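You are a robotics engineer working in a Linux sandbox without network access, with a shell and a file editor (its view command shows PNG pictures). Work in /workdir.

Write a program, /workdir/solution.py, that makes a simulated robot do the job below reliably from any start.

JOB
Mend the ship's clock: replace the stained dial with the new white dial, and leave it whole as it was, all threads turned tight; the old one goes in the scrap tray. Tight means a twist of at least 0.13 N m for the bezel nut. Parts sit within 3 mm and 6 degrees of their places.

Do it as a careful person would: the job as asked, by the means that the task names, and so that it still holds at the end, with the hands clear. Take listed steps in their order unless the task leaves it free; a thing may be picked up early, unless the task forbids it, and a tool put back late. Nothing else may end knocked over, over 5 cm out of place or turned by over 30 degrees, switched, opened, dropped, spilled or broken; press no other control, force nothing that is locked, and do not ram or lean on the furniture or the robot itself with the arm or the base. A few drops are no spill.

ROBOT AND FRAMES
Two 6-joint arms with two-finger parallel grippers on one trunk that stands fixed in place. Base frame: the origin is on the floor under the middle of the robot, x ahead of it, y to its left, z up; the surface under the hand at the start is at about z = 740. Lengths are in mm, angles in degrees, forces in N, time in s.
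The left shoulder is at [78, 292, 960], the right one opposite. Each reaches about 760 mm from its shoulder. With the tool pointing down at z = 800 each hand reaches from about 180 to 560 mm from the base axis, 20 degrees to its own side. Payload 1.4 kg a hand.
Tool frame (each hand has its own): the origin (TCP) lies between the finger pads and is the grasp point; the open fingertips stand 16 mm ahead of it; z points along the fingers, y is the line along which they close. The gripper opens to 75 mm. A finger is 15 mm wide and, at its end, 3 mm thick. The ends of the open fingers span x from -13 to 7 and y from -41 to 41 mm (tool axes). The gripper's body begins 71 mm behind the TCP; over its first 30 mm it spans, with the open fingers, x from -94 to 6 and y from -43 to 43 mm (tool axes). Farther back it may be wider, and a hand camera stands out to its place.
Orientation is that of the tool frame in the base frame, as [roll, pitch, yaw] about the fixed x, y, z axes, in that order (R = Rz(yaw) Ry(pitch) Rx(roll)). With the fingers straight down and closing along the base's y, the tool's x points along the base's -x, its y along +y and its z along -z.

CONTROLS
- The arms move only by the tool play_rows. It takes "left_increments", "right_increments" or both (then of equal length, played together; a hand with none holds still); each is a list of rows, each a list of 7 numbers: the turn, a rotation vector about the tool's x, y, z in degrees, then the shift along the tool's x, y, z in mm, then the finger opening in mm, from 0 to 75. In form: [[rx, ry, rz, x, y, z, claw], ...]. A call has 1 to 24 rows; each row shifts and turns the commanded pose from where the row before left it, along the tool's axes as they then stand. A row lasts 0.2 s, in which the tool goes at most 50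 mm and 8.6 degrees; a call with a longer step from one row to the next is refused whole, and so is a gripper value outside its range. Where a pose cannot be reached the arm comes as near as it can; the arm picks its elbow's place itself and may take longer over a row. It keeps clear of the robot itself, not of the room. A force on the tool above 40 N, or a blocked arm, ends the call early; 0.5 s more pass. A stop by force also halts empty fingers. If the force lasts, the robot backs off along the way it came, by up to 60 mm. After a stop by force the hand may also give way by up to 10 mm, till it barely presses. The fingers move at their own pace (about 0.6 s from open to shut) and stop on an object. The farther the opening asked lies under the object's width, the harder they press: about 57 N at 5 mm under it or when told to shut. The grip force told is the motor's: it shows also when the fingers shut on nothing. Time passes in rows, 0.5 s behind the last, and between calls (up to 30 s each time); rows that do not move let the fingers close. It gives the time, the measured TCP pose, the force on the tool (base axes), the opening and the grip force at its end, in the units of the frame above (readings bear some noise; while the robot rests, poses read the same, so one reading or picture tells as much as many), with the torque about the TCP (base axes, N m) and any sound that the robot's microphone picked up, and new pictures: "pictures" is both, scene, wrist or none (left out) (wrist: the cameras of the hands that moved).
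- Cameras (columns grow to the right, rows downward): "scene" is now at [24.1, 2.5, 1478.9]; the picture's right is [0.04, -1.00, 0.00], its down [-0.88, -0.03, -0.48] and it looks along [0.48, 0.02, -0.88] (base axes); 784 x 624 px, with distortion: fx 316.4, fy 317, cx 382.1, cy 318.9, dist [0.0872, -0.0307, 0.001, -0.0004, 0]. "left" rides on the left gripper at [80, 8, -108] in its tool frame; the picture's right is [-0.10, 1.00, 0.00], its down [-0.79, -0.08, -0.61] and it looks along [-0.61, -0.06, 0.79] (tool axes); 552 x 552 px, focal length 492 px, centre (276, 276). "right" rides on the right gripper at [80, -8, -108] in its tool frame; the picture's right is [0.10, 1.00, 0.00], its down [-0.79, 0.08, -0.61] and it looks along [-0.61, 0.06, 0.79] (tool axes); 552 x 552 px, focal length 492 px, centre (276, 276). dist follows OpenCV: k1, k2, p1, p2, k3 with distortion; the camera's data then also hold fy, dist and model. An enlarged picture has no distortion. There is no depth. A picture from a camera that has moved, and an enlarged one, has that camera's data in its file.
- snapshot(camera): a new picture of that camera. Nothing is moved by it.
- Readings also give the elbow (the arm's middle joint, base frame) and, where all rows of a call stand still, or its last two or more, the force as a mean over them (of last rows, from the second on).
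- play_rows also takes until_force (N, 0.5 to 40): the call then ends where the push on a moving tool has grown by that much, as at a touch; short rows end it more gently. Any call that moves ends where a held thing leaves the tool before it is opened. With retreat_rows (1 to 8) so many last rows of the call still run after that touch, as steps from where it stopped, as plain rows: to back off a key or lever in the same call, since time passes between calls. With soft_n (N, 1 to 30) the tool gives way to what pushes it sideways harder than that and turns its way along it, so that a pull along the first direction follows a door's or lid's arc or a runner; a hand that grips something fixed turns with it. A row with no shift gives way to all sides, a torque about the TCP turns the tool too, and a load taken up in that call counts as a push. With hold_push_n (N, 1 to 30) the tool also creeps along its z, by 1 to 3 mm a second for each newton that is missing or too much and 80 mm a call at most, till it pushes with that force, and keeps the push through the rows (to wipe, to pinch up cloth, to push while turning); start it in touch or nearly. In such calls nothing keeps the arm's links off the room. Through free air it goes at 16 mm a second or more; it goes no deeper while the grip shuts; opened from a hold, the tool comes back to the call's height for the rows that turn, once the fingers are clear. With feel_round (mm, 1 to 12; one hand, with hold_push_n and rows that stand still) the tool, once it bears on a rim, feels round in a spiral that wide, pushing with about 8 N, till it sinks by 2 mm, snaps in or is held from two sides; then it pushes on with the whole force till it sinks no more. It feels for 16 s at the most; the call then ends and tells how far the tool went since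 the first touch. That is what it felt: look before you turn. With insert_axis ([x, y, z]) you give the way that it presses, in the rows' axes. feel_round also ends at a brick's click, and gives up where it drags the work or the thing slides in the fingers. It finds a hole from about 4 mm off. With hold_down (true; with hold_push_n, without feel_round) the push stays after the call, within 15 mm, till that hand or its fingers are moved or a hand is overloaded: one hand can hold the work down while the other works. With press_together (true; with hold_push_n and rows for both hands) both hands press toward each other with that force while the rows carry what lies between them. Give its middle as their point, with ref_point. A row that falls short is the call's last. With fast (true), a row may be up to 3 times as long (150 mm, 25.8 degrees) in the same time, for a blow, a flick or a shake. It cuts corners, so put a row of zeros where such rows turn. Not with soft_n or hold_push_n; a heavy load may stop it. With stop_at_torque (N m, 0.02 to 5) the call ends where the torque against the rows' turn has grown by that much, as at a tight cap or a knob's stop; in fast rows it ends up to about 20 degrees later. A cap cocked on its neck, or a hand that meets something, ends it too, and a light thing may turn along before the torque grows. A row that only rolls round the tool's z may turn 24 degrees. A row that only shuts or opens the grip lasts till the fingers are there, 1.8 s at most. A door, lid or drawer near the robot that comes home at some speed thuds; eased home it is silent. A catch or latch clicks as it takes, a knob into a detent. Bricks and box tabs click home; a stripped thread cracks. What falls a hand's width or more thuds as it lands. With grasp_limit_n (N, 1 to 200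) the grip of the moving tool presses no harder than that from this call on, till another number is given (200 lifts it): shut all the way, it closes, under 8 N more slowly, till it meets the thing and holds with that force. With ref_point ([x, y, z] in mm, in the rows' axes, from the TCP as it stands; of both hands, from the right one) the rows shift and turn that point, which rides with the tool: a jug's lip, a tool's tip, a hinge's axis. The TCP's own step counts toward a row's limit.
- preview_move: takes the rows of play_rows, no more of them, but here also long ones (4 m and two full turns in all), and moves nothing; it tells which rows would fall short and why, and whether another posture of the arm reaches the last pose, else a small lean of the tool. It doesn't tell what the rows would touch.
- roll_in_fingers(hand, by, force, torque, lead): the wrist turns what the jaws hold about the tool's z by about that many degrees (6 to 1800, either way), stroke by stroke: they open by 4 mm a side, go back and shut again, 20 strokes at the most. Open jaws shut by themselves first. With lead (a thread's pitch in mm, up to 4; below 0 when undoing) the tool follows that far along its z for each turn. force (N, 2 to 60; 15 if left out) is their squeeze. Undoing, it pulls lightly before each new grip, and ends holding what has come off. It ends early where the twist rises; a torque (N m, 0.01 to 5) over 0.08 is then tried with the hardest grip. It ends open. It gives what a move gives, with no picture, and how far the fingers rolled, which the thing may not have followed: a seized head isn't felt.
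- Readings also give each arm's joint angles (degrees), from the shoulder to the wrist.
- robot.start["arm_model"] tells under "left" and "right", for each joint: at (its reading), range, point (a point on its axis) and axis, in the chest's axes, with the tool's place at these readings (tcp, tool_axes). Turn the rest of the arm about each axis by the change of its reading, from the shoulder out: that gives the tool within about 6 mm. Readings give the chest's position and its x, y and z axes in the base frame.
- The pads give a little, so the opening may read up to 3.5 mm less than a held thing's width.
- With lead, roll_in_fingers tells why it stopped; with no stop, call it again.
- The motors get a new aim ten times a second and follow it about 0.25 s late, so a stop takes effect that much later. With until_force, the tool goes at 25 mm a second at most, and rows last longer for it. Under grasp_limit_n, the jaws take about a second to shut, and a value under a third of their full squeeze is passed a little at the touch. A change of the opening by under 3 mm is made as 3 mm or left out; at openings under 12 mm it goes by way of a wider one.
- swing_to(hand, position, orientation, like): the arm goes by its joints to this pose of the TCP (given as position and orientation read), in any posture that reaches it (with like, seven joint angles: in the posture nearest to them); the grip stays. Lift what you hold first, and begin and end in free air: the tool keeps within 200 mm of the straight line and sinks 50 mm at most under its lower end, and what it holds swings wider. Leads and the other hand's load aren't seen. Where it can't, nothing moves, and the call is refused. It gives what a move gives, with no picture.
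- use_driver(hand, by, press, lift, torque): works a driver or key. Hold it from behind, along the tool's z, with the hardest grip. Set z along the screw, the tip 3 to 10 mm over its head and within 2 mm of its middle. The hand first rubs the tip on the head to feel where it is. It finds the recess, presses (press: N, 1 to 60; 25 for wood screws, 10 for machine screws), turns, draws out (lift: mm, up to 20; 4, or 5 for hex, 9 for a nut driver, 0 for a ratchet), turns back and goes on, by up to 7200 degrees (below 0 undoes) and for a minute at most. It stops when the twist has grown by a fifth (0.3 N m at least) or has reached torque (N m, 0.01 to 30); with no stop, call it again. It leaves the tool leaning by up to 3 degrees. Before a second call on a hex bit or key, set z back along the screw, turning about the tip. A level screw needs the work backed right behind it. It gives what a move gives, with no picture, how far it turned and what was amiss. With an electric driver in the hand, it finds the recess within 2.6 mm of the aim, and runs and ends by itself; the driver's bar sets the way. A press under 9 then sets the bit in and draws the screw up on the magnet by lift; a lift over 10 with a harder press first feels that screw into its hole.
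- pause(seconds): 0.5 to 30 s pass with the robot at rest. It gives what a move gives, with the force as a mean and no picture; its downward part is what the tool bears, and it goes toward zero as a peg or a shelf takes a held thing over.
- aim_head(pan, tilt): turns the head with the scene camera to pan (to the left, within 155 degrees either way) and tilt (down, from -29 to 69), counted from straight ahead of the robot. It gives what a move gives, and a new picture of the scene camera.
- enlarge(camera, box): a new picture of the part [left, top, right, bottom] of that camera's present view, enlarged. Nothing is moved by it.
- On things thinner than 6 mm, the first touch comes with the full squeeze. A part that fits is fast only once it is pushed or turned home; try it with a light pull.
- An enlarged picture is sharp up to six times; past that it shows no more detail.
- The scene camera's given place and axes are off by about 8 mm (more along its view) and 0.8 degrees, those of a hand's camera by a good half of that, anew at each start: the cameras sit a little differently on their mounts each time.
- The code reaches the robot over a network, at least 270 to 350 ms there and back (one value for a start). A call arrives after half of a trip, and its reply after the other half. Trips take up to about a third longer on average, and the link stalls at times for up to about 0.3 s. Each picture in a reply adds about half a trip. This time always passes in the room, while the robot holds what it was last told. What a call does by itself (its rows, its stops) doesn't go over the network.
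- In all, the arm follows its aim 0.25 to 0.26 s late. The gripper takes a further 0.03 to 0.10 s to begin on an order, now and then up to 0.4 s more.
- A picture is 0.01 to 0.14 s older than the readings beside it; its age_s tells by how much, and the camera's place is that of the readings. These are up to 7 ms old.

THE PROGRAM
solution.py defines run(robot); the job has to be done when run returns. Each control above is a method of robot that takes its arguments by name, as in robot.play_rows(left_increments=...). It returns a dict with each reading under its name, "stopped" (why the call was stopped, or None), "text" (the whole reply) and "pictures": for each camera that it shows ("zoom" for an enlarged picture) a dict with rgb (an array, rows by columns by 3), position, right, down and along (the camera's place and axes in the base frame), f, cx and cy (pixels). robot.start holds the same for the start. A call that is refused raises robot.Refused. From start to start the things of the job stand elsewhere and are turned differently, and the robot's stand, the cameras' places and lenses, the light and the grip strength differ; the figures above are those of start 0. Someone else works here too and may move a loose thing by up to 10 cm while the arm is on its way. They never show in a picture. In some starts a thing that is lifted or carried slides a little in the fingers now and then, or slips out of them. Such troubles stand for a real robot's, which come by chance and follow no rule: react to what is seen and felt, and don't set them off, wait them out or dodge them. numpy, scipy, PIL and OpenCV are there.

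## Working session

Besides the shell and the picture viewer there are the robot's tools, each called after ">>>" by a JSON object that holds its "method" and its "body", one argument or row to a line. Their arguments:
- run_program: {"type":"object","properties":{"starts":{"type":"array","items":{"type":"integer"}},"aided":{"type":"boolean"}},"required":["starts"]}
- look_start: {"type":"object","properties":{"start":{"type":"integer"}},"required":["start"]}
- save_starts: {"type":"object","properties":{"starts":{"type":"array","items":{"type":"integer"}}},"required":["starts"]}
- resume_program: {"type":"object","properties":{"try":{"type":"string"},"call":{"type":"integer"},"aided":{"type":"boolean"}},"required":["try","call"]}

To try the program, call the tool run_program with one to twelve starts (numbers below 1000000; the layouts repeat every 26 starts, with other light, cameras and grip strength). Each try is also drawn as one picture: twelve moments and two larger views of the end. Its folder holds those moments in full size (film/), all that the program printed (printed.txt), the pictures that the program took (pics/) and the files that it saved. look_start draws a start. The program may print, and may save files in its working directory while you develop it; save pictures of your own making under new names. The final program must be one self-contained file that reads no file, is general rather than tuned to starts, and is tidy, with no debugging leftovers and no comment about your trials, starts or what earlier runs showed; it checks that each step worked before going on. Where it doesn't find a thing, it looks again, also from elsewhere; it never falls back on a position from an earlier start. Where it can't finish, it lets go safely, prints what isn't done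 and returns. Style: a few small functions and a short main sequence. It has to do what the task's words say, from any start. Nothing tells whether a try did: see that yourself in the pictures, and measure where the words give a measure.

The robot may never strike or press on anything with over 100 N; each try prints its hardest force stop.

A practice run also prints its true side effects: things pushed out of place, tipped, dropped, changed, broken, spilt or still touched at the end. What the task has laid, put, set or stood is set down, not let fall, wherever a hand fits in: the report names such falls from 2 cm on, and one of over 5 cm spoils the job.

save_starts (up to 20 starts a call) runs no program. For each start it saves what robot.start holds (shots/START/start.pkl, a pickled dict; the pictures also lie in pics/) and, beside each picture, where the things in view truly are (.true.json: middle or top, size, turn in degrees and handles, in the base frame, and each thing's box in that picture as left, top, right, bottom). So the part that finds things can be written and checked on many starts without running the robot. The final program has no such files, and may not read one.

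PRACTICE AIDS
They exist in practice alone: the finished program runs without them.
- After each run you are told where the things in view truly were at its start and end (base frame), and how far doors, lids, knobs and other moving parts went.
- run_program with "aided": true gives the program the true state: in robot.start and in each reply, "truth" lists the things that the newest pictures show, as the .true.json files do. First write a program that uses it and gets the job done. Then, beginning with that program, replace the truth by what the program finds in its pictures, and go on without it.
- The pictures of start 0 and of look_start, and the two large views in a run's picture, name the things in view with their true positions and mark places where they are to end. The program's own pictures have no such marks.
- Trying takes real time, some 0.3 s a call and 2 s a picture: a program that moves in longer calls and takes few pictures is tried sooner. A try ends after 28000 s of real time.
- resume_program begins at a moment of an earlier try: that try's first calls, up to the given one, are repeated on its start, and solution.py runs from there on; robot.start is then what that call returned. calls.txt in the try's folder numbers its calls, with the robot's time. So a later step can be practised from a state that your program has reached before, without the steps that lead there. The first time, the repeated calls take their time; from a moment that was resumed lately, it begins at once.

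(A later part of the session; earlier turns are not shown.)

>>> {"method": "run_program", "body": {
  "starts": [142,143,144,145,146,147,148,149,150,151,152,153]
}}

```text
start 142: the program ran to its end; ended at 1760 s after 681 calls; force stops 0; side effects: none; picture: runs/037_start142/film.png
truly, at the start (base frame, mm): clock case middle [440.0, 74.0, 783.0], turned -71.0 degrees; white dial middle [562.0, 251.0, 745.0], turned -4.0 degrees; glazed bezel middle [425.0, 69.0, 800.0], turned -71.0 degrees; hour hand middle [437.0, 82.0, 792.0], turned -71.0 degrees; minute hand middle [446.0, 61.0, 800.0], turned -71.0 degrees; bezel nut middle [488.0, 26.0, 822.0], turned -71.0 degrees; bezel nut middle [448.0, 142.0, 822.0], turned -71.0 degrees; bezel nut middle [367.0, 49.0, 822.0], turned -71.0 degrees; stained dial middle [436.0, 73.0, 789.0], turned -71.0 degrees; scrap tray top [530.0, -182.0, 744.0], turned -90.0 degrees; scrap tray middle [530.0, -182.0, 748.0], turned -90.0 degrees; steel clamp nut middle [330.0, 522.0, 747.0], turned -90.0 degrees; red lock knob middle [388.0, 522.0, 746.0], turned -90.0 degrees; rest saddle middle [467.0, 524.0, 759.0], turned -90.0 degrees; tailstock middle [558.0, 519.0, 780.0], turned -90.0 degrees
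truly, at the end (base frame, mm): clock case middle [439.0, 75.0, 783.0], turned -70.0 degrees; white dial middle [435.0, 73.0, 789.0], turned -70.0 degrees; glazed bezel middle [424.0, 70.0, 800.0], turned -70.0 degrees; hour hand middle [435.0, 83.0, 792.0], turned -70.0 degrees; minute hand middle [446.0, 62.0, 800.0], turned -69.0 degrees; bezel nut middle [488.0, 27.0, 822.0], turned -132.0 degrees; bezel nut middle [446.0, 143.0, 822.0], turned 122.0 degrees; bezel nut middle [367.0, 49.0, 822.0], turned 160.0 degrees; stained dial middle [532.0, -179.0, 749.0], turned -60.0 degrees; scrap tray top [530.0, -182.0, 744.0], turned -90.0 degrees; steel clamp nut middle [330.0, 522.0, 747.0], turned -90.0 degrees; rest saddle middle [467.0, 524.0, 759.0], turned -90.0 degrees; tail runner middle [400.0, 632.0, 766.0], turned -90.0 degrees; scrap tray middle [530.0, -182.0, 748.0], turned -90.0 degrees; tailstock middle [558.0, 519.0, 780.0], turned -90.0 degrees; step chuck middle [400.0, 747.0, 766.0], turned -90.0 degrees
install: stopped in row 7 (left hand): the held thing left the tool; the commanded pose is now the measured one
screw_on: the fingers do not get down beside the bezel nut
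screw_on: the bezel nut is not in its place
The clock is mended.

start 143: the program ran to its end; ended at 1693 s after 640 calls; force stops 0; side effects: none; picture: runs/037_start143/film.png
truly, at the start (base frame, mm): clock case middle [452.0, 47.0, 783.0], turned -89.0 degrees; white dial middle [395.0, 257.0, 745.0], turned 110.0 degrees; glazed bezel middle [437.0, 47.0, 800.0], turned -89.0 degrees; hour hand middle [452.0, 56.0, 792.0], turned -89.0 degrees; minute hand middle [455.0, 32.0, 800.0], turned -89.0 degrees; bezel nut middle [484.0, -14.0, 822.0], turned -89.0 degrees; bezel nut middle [481.0, 109.0, 822.0], turned -89.0 degrees; bezel nut middle [376.0, 45.0, 822.0], turned -89.0 degrees; stained dial middle [449.0, 47.0, 789.0], turned -89.0 degrees; scrap tray top [430.0, -182.0, 744.0], turned -90.0 degrees; scrap tray middle [430.0, -182.0, 748.0], turned -90.0 degrees; ship clock leaflet middle [671.0, 48.0, 873.0], turned -94.0 degrees; red lock knob middle [288.0, 522.0, 746.0], turned -90.0 degrees
truly, at the end (base frame, mm): clock case middle [454.0, 47.0, 783.0], turned -87.0 degrees; white dial middle [450.0, 46.0, 789.0], turned -87.0 degrees; glazed bezel middle [438.0, 46.0, 800.0], turned -87.0 degrees; hour hand middle [453.0, 55.0, 792.0], turned -88.0 degrees; minute hand middle [456.0, 32.0, 800.0], turned -88.0 degrees; bezel nut middle [487.0, -13.0, 822.0], turned -30.0 degrees; bezel nut middle [480.0, 110.0, 822.0], turned 9.0 degrees; bezel nut middle [377.0, 42.0, 822.0], turned 64.0 degrees; stained dial middle [427.0, -179.0, 749.0], turned -42.0 degrees; scrap tray top [430.0, -182.0, 744.0], turned -90.0 degrees; red lock knob middle [288.0, 522.0, 746.0], turned -90.0 degrees; steel clamp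 nut middle [230.0, 522.0, 747.0], turned -90.0 degrees; rest saddle middle [367.0, 524.0, 759.0], turned -90.0 degrees; tailstock middle [458.0, 519.0, 780.0], turned -90.0 degrees; tail runner middle [300.0, 632.0, 766.0], turned -90.0 degrees; scrap tray middle [430.0, -182.0, 748.0], turned -90.0 degrees
unscrew: a pose was out of reach
install: the minute hand is not in its place
The clock is mended.

start 144: the program ran to its end; ended at 1537 s after 582 calls; force stops 0; side effects: none; picture: runs/037_start144/film.png
truly, at the start (base frame, mm): clock case middle [269.0, 45.0, 783.0], turned -61.0 degrees; white dial middle [496.0, 0.0, 745.0], turned 11.0 degrees; glazed bezel middle [256.0, 38.0, 800.0], turned -61.0 degrees; hour hand middle [265.0, 53.0, 792.0], turned -61.0 degrees; minute hand middle [278.0, 34.0, 800.0], turned -61.0 degrees; bezel nut middle [326.0, 6.0, 822.0], turned -61.0 degrees; bezel nut middle [266.0, 114.0, 822.0], turned -61.0 degrees; bezel nut middle [203.0, 8.0, 822.0], turned -61.0 degrees; stained dial middle [266.0, 44.0, 789.0], turned -61.0 degrees; scrap tray top [430.0, -182.0, 744.0], turned -90.0 degrees; scrap tray middle [430.0, -182.0, 748.0], turned -90.0 degrees; red lock knob middle [288.0, 522.0, 746.0], turned -90.0 degrees; rest saddle middle [366.0, 524.0, 759.0], turned -90.0 degrees; steel clamp nut middle [230.0, 522.0, 747.0], turned -90.0 degrees; tailstock middle [458.0, 519.0, 780.0], turned -90.0 degrees; ship clock leaflet middle [694.0, -25.0, 873.0], turned -91.0 degrees
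truly, at the end (base frame, mm): clock case middle [269.0, 46.0, 783.0], turned -61.0 degrees; white dial middle [266.0, 44.0, 789.0], turned -61.0 degrees; glazed bezel middle [255.0, 39.0, 800.0], turned -62.0 degrees; hour hand middle [265.0, 53.0, 792.0], turned -61.0 degrees; minute hand middle [278.0, 34.0, 800.0], turned -61.0 degrees; bezel nut middle [325.0, 7.0, 822.0], turned 166.0 degrees; bezel nut middle [265.0, 114.0, 822.0], turned 176.0 degrees; bezel nut middle [202.0, 9.0, 822.0], turned -95.0 degrees; stained dial middle [442.0, -177.0, 749.0], turned -67.0 degrees; scrap tray top [430.0, -182.0, 744.0], turned -90.0 degrees; red lock knob middle [288.0, 522.0, 746.0], turned -90.0 degrees; steel clamp nut middle [230.0, 522.0, 747.0], turned -90.0 degrees; rest saddle middle [366.0, 524.0, 759.0], turned -90.0 degrees; tail runner middle [300.0, 632.0, 766.0], turned -90.0 degrees; scrap tray middle [430.0, -182.0, 748.0], turned -90.0 degrees; tailstock middle [458.0, 519.0, 780.0], turned -90.0 degrees
The clock is mended.

start 145: the program ran to its end; ended at 1460 s after 566 calls; force stops 0; side effects: none; picture: runs/037_start145/film.png
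truly, at the start (base frame, mm): clock case middle [321.0, 9.0, 783.0], turned -76.0 degrees; white dial middle [488.0, 315.0, 745.0], turned -94.0 degrees; glazed bezel middle [306.0, 6.0, 800.0], turned -76.0 degrees; hour hand middle [319.0, 18.0, 792.0], turned -76.0 degrees; minute hand middle [326.0, -4.0, 800.0], turned -76.0 degrees; bezel nut middle [365.0, -43.0, 822.0], turned -76.0 degrees; bezel nut middle [335.0, 76.0, 822.0], turned -76.0 degrees; bezel nut middle [247.0, -9.0, 822.0], turned -76.0 degrees; stained dial middle [317.0, 8.0, 789.0], turned -76.0 degrees; scrap tray top [430.0, -232.0, 744.0], turned -90.0 degrees; scrap tray middle [430.0, -232.0, 748.0], turned -90.0 degrees; ship clock leaflet middle [643.0, -110.0, 873.0], turned -93.0 degrees; red lock knob middle [288.0, 472.0, 746.0], turned -90.0 degrees; steel clamp nut middle [230.0, 472.0, 747.0], turned -90.0 degrees; rest saddle middle [367.0, 474.0, 759.0], turned -90.0 degrees
truly, at the end (base frame, mm): clock case middle [321.0, 9.0, 783.0], turned -75.0 degrees; white dial middle [317.0, 8.0, 789.0], turned -75.0 degrees; glazed bezel middle [306.0, 5.0, 800.0], turned -76.0 degrees; hour hand middle [319.0, 17.0, 792.0], turned -76.0 degrees; minute hand middle [326.0, -5.0, 800.0], turned -76.0 degrees; bezel nut middle [365.0, -43.0, 822.0], turned 53.0 degrees; bezel nut middle [334.0, 76.0, 822.0], turned 31.0 degrees; bezel nut middle [247.0, -10.0, 822.0], turned 98.0 degrees; stained dial middle [432.0, -230.0, 749.0], turned -129.0 degrees; scrap tray top [430.0, -232.0, 744.0], turned -90.0 degrees; red lock knob middle [288.0, 472.0, 746.0], turned -90.0 degrees; steel clamp nut middle [230.0, 472.0, 747.0], turned -90.0 degrees; rest saddle middle [367.0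, 474.0, 759.0], turned -90.0 degrees; tail runner middle [300.0, 582.0, 766.0], turned -90.0 degrees; scrap tray middle [430.0, -232.0, 748.0], turned -90.0 degrees; tailstock middle [458.0, 469.0, 780.0], turned -90.0 degrees
The clock is mended.

start 146: the program ran to its end; ended at 1561 s after 576 calls; force stops 0; side effects: none; picture: runs/037_start146/film.png
truly, at the start (base frame, mm): clock case middle [494.0, 72.0, 783.0], turned -94.0 degrees; white dial middle [504.0, 300.0, 745.0], turned -66.0 degrees; glazed bezel middle [479.0, 73.0, 800.0], turned -94.0 degrees; hour hand middle [495.0, 80.0, 792.0], turned -94.0 degrees; minute hand middle [495.0, 57.0, 800.0], turned -94.0 degrees; bezel nut middle [520.0, 8.0, 822.0], turned -94.0 degrees; bezel nut middle [528.0, 131.0, 822.0], turned -94.0 degrees; bezel nut middle [418.0, 77.0, 822.0], turned -94.0 degrees; stained dial middle [490.0, 72.0, 789.0], turned -94.0 degrees; scrap tray top [530.0, -182.0, 744.0], turned -90.0 degrees; steel clamp nut middle [330.0, 522.0, 747.0], turned -90.0 degrees; red lock knob middle [388.0, 522.0, 746.0], turned -90.0 degrees; scrap tray middle [530.0, -182.0, 748.0], turned -90.0 degrees; rest saddle middle [467.0, 524.0, 759.0], turned -90.0 degrees; tailstock middle [558.0, 519.0, 780.0], turned -90.0 degrees
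truly, at the end (base frame, mm): clock case middle [494.0, 71.0, 783.0], turned -94.0 degrees; white dial middle [491.0, 72.0, 789.0], turned -94.0 degrees; glazed bezel middle [479.0, 72.0, 800.0], turned -94.0 degrees; hour hand middle [494.0, 80.0, 792.0], turned -94.0 degrees; minute hand middle [495.0, 57.0, 800.0], turned -92.0 degrees; bezel nut middle [520.0, 8.0, 822.0], turned -48.0 degrees; bezel nut middle [528.0, 131.0, 822.0], turned 2.0 degrees; bezel nut middle [418.0, 76.0, 822.0], turned 65.0 degrees; stained dial middle [525.0, -192.0, 749.0], turned -139.0 degrees; scrap tray top [530.0, -182.0, 744.0], turned -90.0 degrees; steel clamp nut middle [330.0, 522.0, 747.0], turned -90.0 degrees; red lock knob middle [388.0, 522.0, 746.0], turned -90.0 degrees; rest saddle middle [467.0, 524.0, 759.0], turned -90.0 degrees; tail runner middle [400.0, 632.0, 766.0], turned -90.0 degrees; scrap tray middle [530.0, -182.0, 748.0], turned -90.0 degrees; tailstock middle [558.0, 519.0, 780.0], turned -90.0 degrees
The clock is mended.

start 147: the program ran to its end; ended at 1609 s after 613 calls; force stops 0; side effects: none; picture: runs/037_start147/film.png
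truly, at the start (base frame, mm): clock case middle [489.0, 79.0, 783.0], turned -141.0 degrees; white dial middle [480.0, 331.0, 745.0], turned -134.0 degrees; glazed bezel middle [479.0, 91.0, 800.0], turned -141.0 degrees; hour hand middle [495.0, 84.0, 792.0], turned -141.0 degrees; minute hand middle [479.0, 68.0, 800.0], turned -141.0 degrees; bezel nut middle [459.0, 17.0, 822.0], turned -141.0 degrees; bezel nut middle [555.0, 94.0, 822.0], turned -141.0 degrees; bezel nut middle [441.0, 139.0, 822.0], turned -141.0 degrees; stained dial middle [486.0, 82.0, 789.0], turned -141.0 degrees; scrap tray top [530.0, -182.0, 744.0], turned -90.0 degrees; scrap tray middle [530.0, -182.0, 748.0], turned -90.0 degrees; steel clamp nut middle [330.0, 522.0, 747.0], turned -90.0 degrees; red lock knob middle [388.0, 522.0, 746.0], turned -90.0 degrees
truly, at the end (base frame, mm): clock case middle [488.0, 80.0, 783.0], turned -141.0 degrees; white dial middle [486.0, 83.0, 789.0], turned -142.0 degrees; glazed bezel middle [479.0, 92.0, 800.0], turned -142.0 degrees; hour hand middle [495.0, 86.0, 792.0], turned -140.0 degrees; minute hand middle [478.0, 70.0, 800.0], turned -141.0 degrees; bezel nut middle [459.0, 18.0, 822.0], turned 68.0 degrees; bezel nut middle [555.0, 95.0, 822.0], turned -101.0 degrees; bezel nut middle [440.0, 140.0, 822.0], turned 36.0 degrees; stained dial middle [532.0, -182.0, 749.0], turned -180.0 degrees; scrap tray top [530.0, -182.0, 744.0], turned -90.0 degrees; steel clamp nut middle [330.0, 522.0, 747.0], turned -90.0 degrees; red lock knob middle [388.0, 522.0, 746.0], turned -90.0 degrees; rest saddle middle [467.0, 524.0, 759.0], turned -90.0 degrees; tail runner middle [400.0, 632.0, 766.0], turned -90.0 degrees; tailstock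 middle [558.0, 519.0, 780.0], turned -90.0 degrees; scrap tray middle [530.0, -182.0, 748.0], turned -90.0 degrees
install: stopped in row 5 (left hand): the held thing left the tool; the commanded pose is now the measured one
install: the minute hand is not in its place
The clock is mended.

start 148: the program ran to its end; ended at 1351 s after 620 calls; force stops 3, the hardest at 40 N; side effects: none; picture: runs/037_start148/film.png
truly, at the start (base frame, mm): clock case middle [434.0, 115.0, 783.0], turned -110.0 degrees; white dial middle [387.0, 320.0, 745.0], turned 74.0 degrees; glazed bezel middle [420.0, 121.0, 800.0], turned -110.0 degrees; hour hand middle [437.0, 124.0, 792.0], turned -110.0 degrees; minute hand middle [431.0, 101.0, 800.0], turned -110.0 degrees; bezel nut middle [441.0, 47.0, 822.0], turned -110.0 degrees; bezel nut middle [484.0, 163.0, 822.0], turned -110.0 degrees; bezel nut middle [362.0, 142.0, 822.0], turned -110.0 degrees; stained dial middle [431.0, 117.0, 789.0], turned -110.0 degrees; scrap tray middle [480.0, -182.0, 748.0], turned -90.0 degrees; red lock knob middle [338.0, 522.0, 746.0], turned -90.0 degrees; steel clamp nut middle [280.0, 522.0, 747.0], turned -90.0 degrees; rest saddle middle [417.0, 524.0, 759.0], turned -90.0 degrees; tailstock middle [508.0, 519.0, 780.0], turned -90.0 degrees; ship clock leaflet middle [729.0, 104.0, 873.0], turned -86.0 degrees
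truly, at the end (base frame, mm): clock case middle [434.0, 116.0, 783.0], turned -110.0 degrees; white dial middle [430.0, 118.0, 789.0], turned -111.0 degrees; glazed bezel middle [319.0, -52.0, 756.0], turned -97.0 degrees; hour hand middle [437.0, 124.0, 793.0], turned -111.0 degrees; minute hand middle [521.0, 295.0, 744.0], turned -40.0 degrees; bezel nut middle [310.0, 85.0, 746.0], turned 53.0 degrees; bezel nut middle [449.0, 241.0, 746.0], turned 74.0 degrees; bezel nut middle [316.0, 159.0, 746.0], turned 157.0 degrees; stained dial middle [483.0, -177.0, 749.0], turned -131.0 degrees; scrap tray top [480.0, -182.0, 744.0], turned -90.0 degrees; steel clamp nut middle [280.0, 522.0, 747.0], turned -90.0 degrees; red lock knob middle [338.0, 522.0, 746.0], turned -90.0 degrees; rest saddle middle [417.0, 524.0, 759.0], turned -90.0 degrees; tail runner middle [350.0, 632.0, 766.0], turned -90.0 degrees; scrap tray middle [480.0, -182.0, 748.0], turned -90.0 degrees; tailstock middle [508.0, 519.0, 780.0], turned -90.0 degrees
install: the hour hand is not in its place
install: the hour hand has not snapped on
install: the hour hand has not snapped on
install: a pose was out of reach
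install: a pose was out of reach
install: the hour hand has not snapped on
install: the hour hand has not snapped on
install has failed for the hour hand. Not done: install (hour hand), install (minute hand), install (bezel), screw_on (bezel nut), screw_on (bezel nut), screw_on (bezel nut)

start 149: the program ran to its end; ended at 1423 s after 545 calls; force stops 0; side effects: none; picture: runs/037_start149/film.png
truly, at the start (base frame, mm): clock case middle [399.0, 22.0, 783.0], turned -122.0 degrees; white dial middle [564.0, 230.0, 745.0], turned 65.0 degrees; glazed bezel middle [386.0, 30.0, 800.0], turned -122.0 degrees; hour hand middle [404.0, 29.0, 792.0], turned -122.0 degrees; minute hand middle [393.0, 8.0, 800.0], turned -122.0 degrees; bezel nut middle [392.0, -46.0, 822.0], turned -122.0 degrees; bezel nut middle [457.0, 58.0, 822.0], turned -122.0 degrees; bezel nut middle [334.0, 62.0, 822.0], turned -122.0 degrees; stained dial middle [396.0, 24.0, 789.0], turned -122.0 degrees; scrap tray top [530.0, -182.0, 744.0], turned -90.0 degrees; scrap tray middle [530.0, -182.0, 748.0], turned -90.0 degrees
truly, at the end (base frame, mm): clock case middle [398.0, 22.0, 783.0], turned -122.0 degrees; white dial middle [395.0, 24.0, 789.0], turned -123.0 degrees; glazed bezel middle [385.0, 30.0, 800.0], turned -122.0 degrees; hour hand middle [403.0, 29.0, 792.0], turned -123.0 degrees; minute hand middle [392.0, 8.0, 800.0], turned -123.0 degrees; bezel nut middle [391.0, -46.0, 822.0], turned -29.0 degrees; bezel nut middle [457.0, 58.0, 822.0], turned -23.0 degrees; bezel nut middle [334.0, 63.0, 822.0], turned 15.0 degrees; stained dial middle [533.0, -184.0, 749.0], turned -165.0 degrees; scrap tray top [530.0, -182.0, 744.0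], turned -90.0 degrees; steel clamp nut middle [330.0, 522.0, 747.0], turned -90.0 degrees; red lock knob middle [388.0, 522.0, 746.0], turned -90.0 degrees; rest saddle middle [467.0, 524.0, 759.0], turned -90.0 degrees; tail runner middle [400.0, 632.0, 766.0], turned -90.0 degrees; scrap tray middle [530.0, -182.0, 748.0], turned -90.0 degrees; tailstock middle [558.0, 519.0, 780.0], turned -90.0 degrees
The clock is mended.

start 150: the program ran to its end; ended at 1768 s after 629 calls; force stops 0; side effects: none; picture: runs/037_start150/film.png
truly, at the start (base frame, mm): clock case middle [435.0, 73.0, 783.0], turned -26.0 degrees; white dial middle [402.0, 293.0, 745.0], turned -73.0 degrees; glazed bezel middle [429.0, 59.0, 800.0], turned -26.0 degrees; hour hand middle [428.0, 77.0, 792.0], turned -26.0 degrees; minute hand middle [449.0, 69.0, 800.0], turned -26.0 degrees; bezel nut middle [504.0, 73.0, 822.0], turned -26.0 degrees; bezel nut middle [393.0, 127.0, 822.0], turned -26.0 degrees; bezel nut middle [402.0, 4.0, 822.0], turned -26.0 degrees; stained dial middle [434.0, 70.0, 789.0], turned -26.0 degrees; scrap tray middle [480.0, -232.0, 748.0], turned -90.0 degrees; steel clamp nut middle [280.0, 472.0, 747.0], turned -90.0 degrees; red lock knob middle [338.0, 472.0, 746.0], turned -90.0 degrees; rest saddle middle [417.0, 474.0, 759.0], turned -90.0 degrees; tailstock middle [508.0, 469.0, 780.0], turned -90.0 degrees
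truly, at the end (base frame, mm): clock case middle [435.0, 73.0, 783.0], turned -25.0 degrees; white dial middle [434.0, 69.0, 789.0], turned -25.0 degrees; glazed bezel middle [429.0, 59.0, 800.0], turned -26.0 degrees; hour hand middle [427.0, 76.0, 792.0], turned -25.0 degrees; minute hand middle [449.0, 68.0, 800.0], turned -25.0 degrees; bezel nut middle [504.0, 73.0, 822.0], turned 80.0 degrees; bezel nut middle [392.0, 126.0, 822.0], turned 68.0 degrees; bezel nut middle [402.0, 3.0, 822.0], turned -171.0 degrees; stained dial middle [482.0, -238.0, 749.0], turned -131.0 degrees; scrap tray top [480.0, -232.0, 744.0], turned -90.0 degrees; steel clamp nut middle [280.0, 472.0, 747.0], turned -90.0 degrees; red lock knob middle [338.0, 472.0, 746.0], turned -90.0 degrees; rest saddle middle [417.0, 474.0, 759.0], turned -90.0 degrees; tail runner middle [350.0, 582.0, 766.0], turned -90.0 degrees; scrap tray middle [480.0, -232.0, 748.0], turned -90.0 degrees; tailstock middle [508.0, 469.0, 780.0], turned -90.0 degrees
screw_on: a nut does not come tight
screw_on: the fingers do not get down beside the bezel nut
The clock is mended.

start 151: the program ran to its end; ended at 1630 s after 617 calls; force stops 0; side effects: none; picture: runs/037_start151/film.png
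truly, at the start (base frame, mm): clock case middle [452.0, 8.0, 783.0], turned -100.0 degrees; white dial middle [241.0, 155.0, 745.0], turned -107.0 degrees; glazed bezel middle [437.0, 11.0, 800.0], turned -100.0 degrees; hour hand middle [454.0, 17.0, 792.0], turned -100.0 degrees; minute hand middle [452.0, -7.0, 800.0], turned -100.0 degrees; bezel nut middle [471.0, -58.0, 822.0], turned -100.0 degrees; bezel nut middle [493.0, 63.0, 822.0], turned -100.0 degrees; bezel nut middle [377.0, 22.0, 822.0], turned -100.0 degrees; stained dial middle [449.0, 9.0, 789.0], turned -100.0 degrees; scrap tray top [430.0, -232.0, 744.0], turned -90.0 degrees; scrap tray middle [430.0, -232.0, 748.0], turned -90.0 degrees; red lock knob middle [288.0, 472.0, 746.0], turned -90.0 degrees; steel clamp nut middle [230.0, 472.0, 747.0], turned -90.0 degrees; rest saddle middle [367.0, 474.0, 759.0], turned -90.0 degrees; tailstock middle [458.0, 469.0, 780.0], turned -90.0 degrees; ship clock leaflet middle [704.0, 29.0, 873.0], turned -87.0 degrees
truly, at the end (base frame, mm): clock case middle [451.0, 7.0, 783.0], turned -102.0 degrees; white dial middle [447.0, 9.0, 789.0], turned -102.0 degrees; glazed bezel middle [436.0, 11.0, 800.0], turned -103.0 degrees; hour hand middle [453.0, 16.0, 792.0], turned -102.0 degrees; minute hand middle [450.0, -7.0, 800.0], turned -103.0 degrees; bezel nut middle [467.0, -59.0, 822.0], turned -39.0 degrees; bezel nut middle [493.0, 61.0, 822.0], turned 105.0 degrees; bezel nut middle [376.0, 23.0, 822.0], turned 91.0 degrees; stained dial middle [435.0, -237.0, 749.0], turned -73.0 degrees; scrap tray top [430.0, -232.0, 744.0], turned -90.0 degrees; red lock knob middle [288.0, 472.0, 746.0], turned -90.0 degrees; steel clamp nut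 middle [230.0, 472.0, 747.0], turned -90.0 degrees; rest saddle middle [367.0, 474.0, 759.0], turned -90.0 degrees; tail runner middle [300.0, 582.0, 766.0], turned -90.0 degrees; tailstock middle [458.0, 469.0, 780.0], turned -90.0 degrees; scrap tray middle [430.0, -232.0, 748.0], turned -90.0 degrees
take_off: stopped in row 6 (left hand): the held thing left the tool; the commanded pose is now the measured one
install: the white dial does not sit right
The clock is mended.

start 152: the program ran to its end; ended at 1483 s after 561 calls; force stops 0; side effects: none; picture: runs/037_start152/film.png
truly, at the start (base frame, mm): clock case middle [370.0, 48.0, 783.0], turned -74.0 degrees; white dial middle [432.0, 277.0, 745.0], turned -8.0 degrees; glazed bezel middle [355.0, 44.0, 800.0], turned -74.0 degrees; hour hand middle [368.0, 57.0, 792.0], turned -74.0 degrees; minute hand middle [376.0, 35.0, 800.0], turned -74.0 degrees; bezel nut middle [415.0, -3.0, 822.0], turned -74.0 degrees; bezel nut middle [382.0, 116.0, 822.0], turned -74.0 degrees; bezel nut middle [296.0, 28.0, 822.0], turned -74.0 degrees; stained dial middle [366.0, 47.0, 789.0], turned -74.0 degrees; scrap tray top [430.0, -182.0, 744.0], turned -90.0 degrees; scrap tray middle [430.0, -182.0, 748.0], turned -90.0 degrees; ship clock leaflet middle [657.0, 7.0, 873.0], turned -92.0 degrees
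truly, at the end (base frame, mm): clock case middle [370.0, 48.0, 783.0], turned -75.0 degrees; white dial middle [366.0, 47.0, 789.0], turned -75.0 degrees; glazed bezel middle [355.0, 44.0, 800.0], turned -75.0 degrees; hour hand middle [368.0, 56.0, 792.0], turned -75.0 degrees; minute hand middle [376.0, 34.0, 800.0], turned -74.0 degrees; bezel nut middle [415.0, -4.0, 822.0], turned 95.0 degrees; bezel nut middle [383.0, 115.0, 822.0], turned 69.0 degrees; bezel nut middle [296.0, 28.0, 822.0], turned 78.0 degrees; stained dial middle [431.0, -184.0, 749.0], turned -122.0 degrees; scrap tray top [430.0, -182.0, 744.0], turned -90.0 degrees; red lock knob middle [288.0, 522.0, 746.0], turned -90.0 degrees; steel clamp nut middle [230.0, 522.0, 747.0], turned -90.0 degrees; rest saddle middle [367.0, 524.0, 759.0], turned -90.0 degrees; tail runner middle [300.0, 632.0, 766.0], turned -90.0 degrees; tailstock middle [458.0, 519.0, 780.0], turned -90.0 degrees; scrap tray middle [430.0, -182.0, 748.0], turned -90.0 degrees
take_off: the bezel does not come up
The clock is mended.

start 153: the program ran to its end; ended at 1624 s after 738 calls; force stops 4, the hardest at 42 N; side effects: none; picture: runs/037_start153/film.png
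truly, at the start (base frame, mm): clock case middle [353.0, 31.0, 783.0], turned -122.0 degrees; white dial middle [440.0, 262.0, 745.0], turned 176.0 degrees; glazed bezel middle [340.0, 39.0, 800.0], turned -122.0 degrees; hour hand middle [358.0, 39.0, 792.0], turned -122.0 degrees; minute hand middle [347.0, 18.0, 800.0], turned -122.0 degrees; bezel nut middle [346.0, -37.0, 822.0], turned -122.0 degrees; bezel nut middle [411.0, 67.0, 822.0], turned -122.0 degrees; bezel nut middle [288.0, 72.0, 822.0], turned -122.0 degrees; stained dial middle [350.0, 33.0, 789.0], turned -122.0 degrees; scrap tray top [480.0, -182.0, 744.0], turned -90.0 degrees; scrap tray middle [480.0, -182.0, 748.0], turned -90.0 degrees; steel clamp nut middle [280.0, 522.0, 747.0], turned -90.0 degrees; red lock knob middle [338.0, 522.0, 746.0], turned -90.0 degrees; ship clock leaflet middle [708.0, 44.0, 873.0], turned -87.0 degrees; rest saddle middle [417.0, 524.0, 759.0], turned -90.0 degrees
truly, at the end (base frame, mm): clock case middle [352.0, 32.0, 783.0], turned -123.0 degrees; white dial middle [350.0, 34.0, 789.0], turned -124.0 degrees; glazed bezel middle [305.0, 188.0, 756.0], turned -65.0 degrees; hour hand middle [354.0, 43.0, 793.0], turned -95.0 degrees; minute hand middle [370.0, 322.0, 744.0], turned -33.0 degrees; bezel nut middle [349.0, -88.0, 746.0], turned 22.0 degrees; bezel nut middle [444.0, 125.0, 746.0], turned 66.0 degrees; bezel nut middle [476.0, 163.0, 746.0], turned 82.0 degrees; stained dial middle [477.0, -185.0, 749.0], turned -146.0 degrees; scrap tray top [480.0, -182.0, 744.0], turned -90.0 degrees; steel clamp nut middle [280.0, 522.0, 747.0], turned -90.0 degrees; red lock knob middle [338.0, 522.0, 746.0], turned -90.0 degrees; rest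 saddle middle [417.0, 524.0, 759.0], turned -90.0 degrees; tail runner middle [350.0, 632.0, 766.0], turned -90.0 degrees; tailstock middle [508.0, 519.0, 780.0], turned -90.0 degrees; scrap tray middle [480.0, -182.0, 748.0], turned -90.0 degrees
install: the hour hand does not sit right
install: the hour hand has not snapped on
install: the hour hand does not come up
install: the hour hand does not sit right
install: the hour hand does not sit right
install: the hour hand does not sit right
install: the hour hand does not sit right
install has failed for the hour hand. Not done: install (hour hand), install (minute hand), install (bezel), screw_on (bezel nut), screw_on (bezel nut), screw_on (bezel nut)
```

```bash
cd /workdir; cat pm.py; ls runs/037_start148/pics | wc -l; ls runs/037_start148/pics | sed -n '1,400p' | tr '\n' ' ' | cut -c1-200; echo; cat build.sh; ls dev; cat dev/x2.py
```

```text
import sys, glob, cv2, numpy as np
run, cols, size = sys.argv[1], int(sys.argv[2]), int(sys.argv[3])
ims=[]
for n in sys.argv[4:]:
    f=glob.glob(f'runs/{run}/pics/{int(n):03d}_*.png')[0]
    im=cv2.imread(f); s=size/max(im.shape[:2]); im=cv2.resize(im,None,fx=s,fy=s,interpolation=cv2.INTER_AREA)
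    c=np.zeros((size,size,3),np.uint8); c[:im.shape[0],:im.shape[1]]=im[:size,:size]
    cv2.putText(c,n,(5,22),0,0.7,(0,0,255),2); ims.append(c)
while len(ims)%cols: ims.append(ims[0]*0)
cv2.imwrite('tmp/a.png',np.vstack([np.hstack(ims[r:r+cols]) for r in range(0,len(ims),cols)]))
426
000_left.json 000_left.png 000_right.json 000_right.png 000_scene.json 000_scene.png 004_scene.json 004_scene.png 005_zoom.json 005_zoom.png 008_left.json 008_left.png 009_left.json 009_left.png 013_r

#!/bin/bash
cat src/[a-y]_*.py dev/tail.py "$@" > solution.py
aim.py
base0.py
bias.py
blue.py
blue2.py
cover.py
d108.py
d108b.py
d108c.py
d124.py
e1.py
e2.py
e3.py
f3.py
fake.py
fake2.py
fing0.py
fing1.py
fing2.py
fingm.py
flip0.py
geo1.py
joints.py
kin.py
kin1.py
lib.py
lows.py
moved.py
n1.py
offline.py
pops.py
prys.py
refit.py
rel.py
roll.py
slides.py
slips.py
spot.py
spot2.py
spot_dbg.py
spy2.py
strokes.py
sub.py
t1.py
t2.py
t3.py
t4.py
t5.py
t6.py
t7.py
tail.py
thr.py
tray24.py
upt.py
vis.py
w1.py
x0.py
x1.py
x2.py
x3.py
x4.py
x5.py
x6.py
x7.py
x8.py
x9.py
def tr(*n): say(REC.true(*n))
def rel(part):
    return unframe(inv(B.clock @ up(part.out) @ part.home) @ part.arm.pose() @ part.held)
def trace(cls, *names):
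    for name in names:
        def wrapf(f, name=name):
            def g(self, *a, **k):
                r = f(self, *a, **k)
                part = next((x for x in a if isinstance(x, Part)), getattr(self, 'nut', None))
                arm = next((x for x in a if isinstance(x, Arm)), None) or getattr(self, 'arm', None) or (part and part.arm)
                tag = name + ' ' + (part.name if part else '') + (' -> %s' % (unframe(r) if isinstance(r, np.ndarray) else r,) if name in ('gauge', 'visit', 'tighten', 'comes_off', 'lower', 'touch_down') else '')
                if part and part.arm: tag += ' rel%s h=%.1f' % (rel(part), B.height(part))
                st(arm, tag) if arm else say(tag)
                return r
            return g
        setattr(cls, name, wrapf(getattr(cls, name)))
trace(Bench, 'take', 'lift', 'release', 'hover', 'lower', 'press', 'gauge', 'visit', 'guide')
trace(Thread, 'approach', 'comes_off', 'tighten')
_play = Arm.play
def play(self, **k):
    import sys
    n = len(self.rows); ok = _play(self, **k); f = sys._getframe(2); caller = f.f_code.co_name
    if caller in ('lift', 'press'): p = next(p for p in B.parts if p.arm is self); say('  %s rows %d' % (caller, n), rel(p), 'h=%.1f' % B.height(p), 'F', self.reply[self.side+'_force'])
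    elif caller == 'touch_down': st(self, '  touch')
    elif k.get('stop_at_torque') or k.get('fast'): say('  stroke', ok, apply(self.pose(), (0, 0, TIP))-(0, 0, TABLE), '%.0f' % heading_of(self.pose()), self.width, self.reply['stopped'] or '')
    return ok
Arm.play = play
def state(b):
    return dict(parts=[(p.pose, p.out) for p in (*b.parts, b.tray)], b={k: getattr(b, k) for k in ('clock', 'correction', 'clutter')},
                arms=[{k: v for k, v in vars(a).items() if k not in ('robot', 'lens', 'reply')} for a in b.arms], berth=b.berth and b.berth[2],
                table={k: v for k, v in vars(b.table).items() if k != 'view'})
_attempt = attempt; STEP = 0; STATES = {}
def attempt(b, step, part):
    global STEP
    STATES[REC.n] = (STEP, state(b)); pickle.dump(STATES, open('states.pkl', 'wb'))
    say('STEP', STEP, step.__name__, part.name); _attempt(b, step, part); STEP += 1
    say('DONE', [x for x in REC.true(part.name, 'case')], unframe(b.pose(part)))
def setup(robot):
    global B, STEP
    if 'RESUME' in globals():
        run_, n = RESUME; now = robot.start; robot.start = pickle.load(open('/workdir/runs/%s/log.pkl' % run_, 'rb'))[0]
        b = B = Bench(robot); SS = pickle.load(open('/workdir/runs/%s/states.pkl' % run_, 'rb')); k = max(x for x in SS if x <= n); STEP, S = SS[k]
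        for p, (p.pose, p.out) in zip((*b.parts, b.tray), S['parts']): pass
        vars(b).update(S['b']); b.berth = (0, 0, S['berth']) if S['berth'] is not None else None
        for a, d in zip(b.arms, S['arms']):
            vars(a).update(d)
            if k != n: a.note(now); a.aim = a.read
        b.table = Survey.__new__(Survey); vars(b.table).update(S['table'])
    else:
        b = B = Bench(robot); look_round(b); say('begun', unframe(b.clock), [a.offset for a in b.arms]); tr('case', 'white')
    return b
def main(robot):
    b = setup(robot)
    try:
        for step, part in job(b)[STEP:]: attempt(b, step, part)
        say('ALL DONE'); builtins.print('ALL DONE')
    except Trouble as e: say('GAVE UP', e); builtins.print('GAVE UP', e); b.let_go()
    b.retire()
_seek = Bench.seek
def seek(b, part):
    try: _seek(b, part)
    finally:
        T = b.pose(part); say('SEEK', part.name, T[:3, 3], 'yaw %.0f tilt %.0f' % (yaw_of(T), tilt_of(T)), 'home' if part.pose is None else 'ASTRAY' if part.astray else '', REC.true(part.name))
Bench.seek = seek
```

```bash
cd /workdir && cat src/b_shapes.py; awk '{printf "%s:%s:%s ", $1,$2,substr($4,1,4)}' runs/037_start148/calls.txt | cut -c4300-7500
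```

```text
# ---------------------------------------------------------------- the parts' shapes

def ring(x, y, radius, z, start=0, sweep=360):
    """Edge points (place and direction) on a level circle."""
    count = int(max(40, 2.5 * radius) * sweep / 360 + 1)
    cos, sin = polar(1, start + sweep * (np.arange(count) + 0.5) / count)
    return np.c_[x + radius * cos, y + radius * sin, np.full(count, z), -sin, cos, 0 * cos]


def path(*corners, gap=2.0):
    """Edge points on straight lines from corner to corner."""
    pieces = []
    for a, b in zip(np.array(corners, float), np.array(corners[1:], float)):
        count = int(norm(b - a) / gap + 1)
        pieces.append(np.c_[a + np.outer((np.arange(count) + 0.5) / count, b - a), np.tile((b - a) / norm(b - a), (count, 1))])
    return np.vstack(pieces)


class Shape:
    """Edges, upright cylinders (x, y, radius, low, high) whose sides show, and tubes (with a bore) that hide edges."""

    def __init__(self, edges, sides=(), tubes=()):
        self.edges, self.sides, self.tubes = np.vstack(edges), list(sides), list(tubes)
        self.middle = self.edges[:, :3].mean(0)

    def __add__(self, other):
        return Shape([self.edges, other.edges], self.sides + other.sides, self.tubes + other.tubes)

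    def placed(self, T):
        def shifted(x, y, radius, low, high, *bore):
            x, y, z = apply(T, (x, y, 0))
            return (x, y, radius, low + z, high + z, *bore)
        edges = np.c_[apply(T, self.edges[:, :3]), self.edges[:, 3:] @ T[:3, :3].T]
        return Shape([edges], [shifted(*s) for s in self.sides], [shifted(*t) for t in self.tubes])

    def behind(self, other):
        return Shape([self.edges], self.sides, self.tubes + other.tubes)

    def lowest(self, T):
        return apply(T, self.edges[:, :3])[:, 2].min()

    def grounded(self, T):
        """T's attitude, with the shape's lowest point at height 0."""
        return up(-self.lowest(attitude(T))) @ attitude(T)

    def holds(self, points, margin):
        """Which points lie in the tubes, widened by margin."""
        inside = np.zeros(points.shape[:-1], bool)
        for x, y, radius, low, high, bore in self.tubes:
            off = (points[..., 0] - x) ** 2 + (points[..., 1] - y) ** 2
            inside |= ((off < (radius + margin) ** 2) & (off >= (bore and max(0, bore - margin)) ** 2)
                       & (points[..., 2] > low - 0.01) & (points[..., 2] < high - 0.3))
        return inside

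    def seen(self, T):
        """The edge points that a camera sees, if T is the shape's pose in its frame."""
        eye, edges = inv(T)[:3, 3], [self.edges]
        for x, y, radius, low, high in self.sides:
            away = eye[:2] - (x, y)
            for sign in (-1, 1):
                foot = polar(radius, bearing(away) + sign * np.degrees(np.arccos(min(1, radius / norm(away))))) + (x, y)
                edges.append(path((*foot, low), (*foot, high), gap=np.clip((high - low) / 8, 0.7, 3)))
        edges = np.vstack(edges)
        rays = eye - edges[:, :3]
        rays = edges[:, None, :3] + (rays / norm(rays, axis=1)[:, None])[:, None] * np.r_[0:16:0.8, 16:110:2.5][:, None]
        return edges[~self.holds(rays, -0.3).any(1)]


def fingers(opening):
    """The outline of both fingers in the tool frame."""
    one = np.vstack([path((6.85, 2.26, 16.1), (6.7, 7.4, -11.55), (6.5, 16.55, -32.85)),
                     path((4.7, 0.13, 15.7), (-4.4, 0.18, 15.7), (-16.7, 0.14, 1.95), (-26.4, 0.72, -9)),
                     path((5.96, 0.08, 15.5), (6.4, 2.3, 16.07), gap=0.6)]) + [0, opening / 2, 0, 0, 0, 0]
    return Shape([one, one * [1, -1, 1, 1, -1, 1]])


FINGER_HULLS = (np.array([(6.4, 0, 16), (6.9, 2.3, 16.1), (-4.4, 0, 16), (6.7, 7.4, -11.5), (8, 0, -11.5), (-27, 0, -9)]),
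                np.array([(6.7, 7.4, -11.5), (8, 0, -11.5), (-27, 0, -9), (6.5, 34, -70), (10, 0, -70), (-72, 0, -70)]))
PALM = np.array([(6, -70, -58), (6, 70, -58), (6, -70, -110), (6, 70, -110)])


@lru_cache
def hand_points(opening):
    """Points all over the fingers and what they sweep, the body, the camera and its line of sight, in the tool frame."""
    points = [(x, side * y, TIP - h) for h in range(0, 110, 5) for x in np.arange(7, -8 - 0.9 * h, -6) for side in (-1, 1)
              for y in np.linspace(opening / 2 * (h < 10), opening / 2 + 2.5 + 0.3 * h, 5)]
    points += [(x, y, -80) for x in range(20, 111, 15) for y in (-30, 0, 30)]
    return np.array(points + [(80 * k, 0, TIP - 124 * k) for k in np.arange(0.2, 1, 0.05)])


def clock_hand(height, bore, *blade):
    """A hand along x: its hub, and a blade with these corners (length, half width)."""
    outline = [path(*[(x, side * y, 1.2) for x, y in blade], gap=0.8) for side in (-1, 1)]
    return Shape([ring(0, 0, 6, height - 0.2), ring(0, 0, 6.05, 0.2), ring(0, 0, bore, height), ring(0, 0, bore, -0.1), *outline],
                 [(0, 0, 6.05, 1, height)], [(0, 0, 6, 0, height, 0)])


# The clock's frame: origin on the table under the arbor, y towards XII. A part's origin is under its middle.
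POST_ANGLES = (30, 150, 270)
POSTS = [polar(71, a) for a in POST_ANGLES]
DOTS = [polar(36, a) for a in (20, 140, 260)] + [(6.5, 18.6), (-16, -6), (15, -18.5)]
CASE = Shape([ring(0, 0, 70.2, 3.8, a + 10, 100) for a in POST_ANGLES]
             + [ring(*p, 11.1, 3.8, a - 80, 160) for p, a in zip(POSTS, POST_ANGLES)]
             + [ring(0, 82.7, 10, 3.8, -30, 240), ring(0, 82.7, 5, 3.8), ring(0, 0, 59.7, 43.9), ring(0, 0, 46, 44.1)]
             + [ring(*p, 3, 44.1)[::2] for p in DOTS] + [ring(*p, 4, 69.8)[::2] for p in POSTS],
             [(0, 0, 60, 10, 43)] + [side for p in POSTS for side in ((*p, 4.05, 8, 68), (*p, 2.45, 72, 85))],
             [(0, 0, 69.3, 0, 3.5, 0), (0, 0, 59.8, 0, 44, 0), (0, 0, 2.9, 44, 55, 0), (0, 82.7, 9.5, 0, 3.5, 5.5)]
             + [tube for p in POSTS for tube in ((*p, 4.1, 0, 70, 0), (*p, 2.4, 70, 86, 0))])
DIAL = Shape([ring(0, 0, 48, 11.3), ring(0, 0, 44.9, 10.8), ring(0, 0, 5.25, 1.5)], [],
             [(0, 0, 48, 0, 11, 45), (0, 0, 48, -1.6, 1.5, 5.3)])
HOUR = clock_hand(9, 3.1, (6, 1.3), (15, 1.2), (17.8, 4.1), (21, 4.1), (29, 0))
MINUTE = clock_hand(8, 1.75, (6, 1.5), (28, 1.9), (40, 0.2))
WALL = Shape([ring(0, 0, 59.9, 30.7), ring(0, 0, 53.4, 30.8), ring(0, 0, 60.05, 1.2)], [(0, 0, 60, 2, 30)], [(0, 0, 59.8, 0, 30.7, 53.5)])
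LUGS = Shape([ring(*p, 9, 31.7, a - 90, 180) for p, a in zip(POSTS, POST_ANGLES)], [],
             [(*(k * p), 8.5, 26, 31.5, 0) for p in POSTS for k in (0.88, 1)])
BEZEL, UPTURNED = WALL + LUGS, WALL + LUGS.placed(up(-26))
NUT = Shape([ring(0, 0, radius, z) for radius, z in ((9.9, 13), (9.9, 4), (6.9, 0.2), (2.75, 13), (2.75, -0.1))],
            [(0, 0, 9.9, 4, 13), (0, 0, 6.9, 0, 4)], [(0, 0, 9.85, 4, 13, 0), (0, 0, 6.9, 0, 4.3, 0)])
TRAY = Shape([path((-60, 74.5, 16), (60, 74.5, 16))], [], [(x, 72, 5, 0, 16, 0) for x in range(-72, 72, 9)])
TRAY = sum((TRAY.placed(flat(0, 0, 0, a)) for a in (90, 180, 270)), TRAY)


297:751.0:play 298:752.6:play 299:754.2:play 300:755.8:play 301:757.2:play 302:759.1:play 303:760.8:play 304:761.0:snap 305:762.5:enla 306:766.1:play 307:770.0:play 308:770.2:snap 309:770.8:snap 310:775.2:play 311:778.0:play 312:778.3:enla 313:782.4:play 314:782.7:enla 315:788.1:play 316:788.4:enla 317:792.0:play 318:794.6:play 319:794.9:enla 320:799.0:play 321:799.3:enla 322:802.6:play 323:802.9:enla 324:805.6:play 325:805.9:enla 326:808.2:play 327:808.4:snap 328:809.0:snap 329:811.8:play 330:812.0:snap 331:812.6:enla 332:815.6:play 333:815.9:snap 334:818.9:play 335:819.1:snap 336:822.1:play 337:823.9:play 338:825.5:play 339:826.9:play 340:828.6:play 341:829.8:play 342:831.0:play 343:832.4:play 344:834.8:play 345:836.4:play 346:839.8:play 347:840.1:snap 348:843.1:play 349:843.4:snap 350:846.6:play 351:848.4:play 352:850.0:play 353:851.4:play 354:853.1:play 355:857.6:play 356:862.2:play 357:862.5:enla 358:864.8:play 359:865.1:enla 360:865.6:snap 361:870.0:play 362:870.5:enla 363:871.1:snap 364:875.5:play 365:875.8:enla 366:876.4:snap 367:880.8:play 368:881.1:enla 369:881.7:snap 370:887.7:play 371:891.7:play 372:892.0:enla 373:892.6:snap 374:898.5:play 375:902.5:play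 376:902.8:enla 377:903.4:snap 378:905.3:play 379:906.9:play 380:908.5:play 381:910.1:play 382:911.7:play 383:913.3:play 384:914.9:play 385:916.5:play 386:918.0:play 387:919.6:play 388:921.0:play 389:922.8:play 390:924.4:play 391:924.7:snap 392:925.3:enla 393:928.7:play 394:931.9:play 395:932.2:snap 396:932.8:snap 397:935.3:play 398:935.6:snap 399:937.0:enla 400:939.8:play 401:940.0:snap 402:943.1:play 403:943.4:snap 404:946.5:play 405:948.2:play 406:949.8:play 407:951.2:play 408:953.0:play 409:954.2:play 410:955.4:play 411:956.8:play 412:959.1:play 413:960.7:play 414:964.1:play 415:964.4:snap 416:967.5:play 417:967.7:snap 418:970.9:play 419:972.7:play 420:974.2:play 421:975.6:play 422:977.4:play 423:981.8:play 424:986.5:play 425:986.7:enla 426:989.3:play 427:989.6:enla 428:990.1:snap 429:994.5:play 430:994.8:enla 431:995.4:snap 432:999.7:play 433:1000.0:enla 434:1000.6:snap 435:1004.9:play 436:1005.2:enla 437:1005.8:snap 438:1011.8:play 439:1015.8:play 440:1016.1:enla 441:1016.8:snap 442:1022.8:play 443:1026.8:play 444:1027.0:enla 445:1027.7:snap 446:1029.6:play 447:1031.2:play 448:1032.8:play 449:1034.4:play 450:1036.0:play 451:1037.6:play 452:1039.1:play 453:1040.7:play 454:1042.3:play 455:1043.9:play 456:1046.0:play 457:1047.6:play 458:1049.2:play 459:1050.7:play 460:1052.3:play 461:1057.9:play 462:1061.1:play 463:1062.6:play 464:1065.8:play 465:1066.8:swin 466:1070.2:play 467:1070.5:snap 468:1071.1:snap 469:1075.6:play 470:1078.4:play 471:1078.7:enla 472:1082.8:play 473:1083.1:enla 474:1088.1:play 475:1088.4:enla 476:1092.0:play 477:1094.6:play 478:1094.9:enla 479:1099.0:play 480:1099.3:enla 481:1102.5:play 482:1102.8:enla 483:1105.6:play 484:1105.8:enla 485:1108.1:play 486:1108.4:snap 487:1109.0:snap 488:1111.6:play 489:1111.9:snap 490:1112.5:enla 491:1115.2:play 492:1115.5:snap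 493:1118.5:play 494:1118.8:snap 495:1121.8:play 496:1123.6:play 497:1125.2:play 498:1126.5:play 499:1128.1:play 500:1129.3:play 501:1130.5:play 502:1131.9:play 503:1134.3:play 504:1135.8:play 505:1139.
```

```bash
cd /workdir && python pm.py 037_start148 5 300 357 359 362 365 368 372 376 391 392 399 425 436 440 444 467 && cp tmp/a.png tmp/b.png; grep -c . runs/037_start153/calls.txt; awk '$1>280 && $1<560 {printf "%s%s ", $1,($4=="play_rows"?"":substr($4,1,1))}' runs/037_start153/calls.txt
```

```text
738
281 282 283 284 285 286 287 288s 289e 290 291 292s 293s 294 295s 296e 297 298s 299 300s 301 302 303 304 305 306 307 308 309 310 311 312s 313 314s 315 316 317 318 319 320 321e 322 323e 324s 325 326e 327s 328 329e 330s 331 332e 333s 334 335 336e 337s 338 339 340e 341s 342 343 344 345 346 347 348 349 350 351 352 353 354s 355e 356 357 358s 359s 360 361 362e 363 364 365e 366 367 368e 369 370 371e 372 373 374e 375 376 377e 378 379e 380 381s 382s 383 384s 385e 386 387s 388 389s 390 391 392 393 394 395 396 397 398 399 400 401 402s 403 404s 405 406 407 408 409 410 411 412 413 414 415 416 417s 418s 419 420s 421e 422 423s 424 425s 426 427 428 429 430 431 432 433 434 435 436 437 438s 439 440s 441 442 443 444 445 446 447e 448 449e 450s 451 452e 453s 454 455e 456s 457 458e 459s 460 461 462e 463s 464 465 466e 467s 468 469 470e 471s 472 473 474e 475s 476 477 478 479e 480s 481 482e 483s 484 485e 486s 487 488e 489s 490 491 492e 493s 494 495 496e 497s 498 499 500 501 502 503 504 505s 506e 507 508 509 510s 511s 512 513s 514e 515 516s 517 518s 519 520 521 522 523 524 525 526 527 528 529 530s 531 532s 533 534 535 536 537 538 539 540e 541 542e 543s 544 545e 546s 547 548e 549s 550 551e 552s 553 554 555e 556s 557 558 559e Traceback (most recent call last):
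  File "/workdir/pm.py", line 5, in <module>
    f=glob.glob(f'runs/{run}/pics/{int(n):03d}_*.png')[0]
      ~~~~~~~~~~~~~~~~~~~~~~~~~~~~~~~~~~~~~~~~~~~~~~~~^^^
IndexError: list index out of range
```

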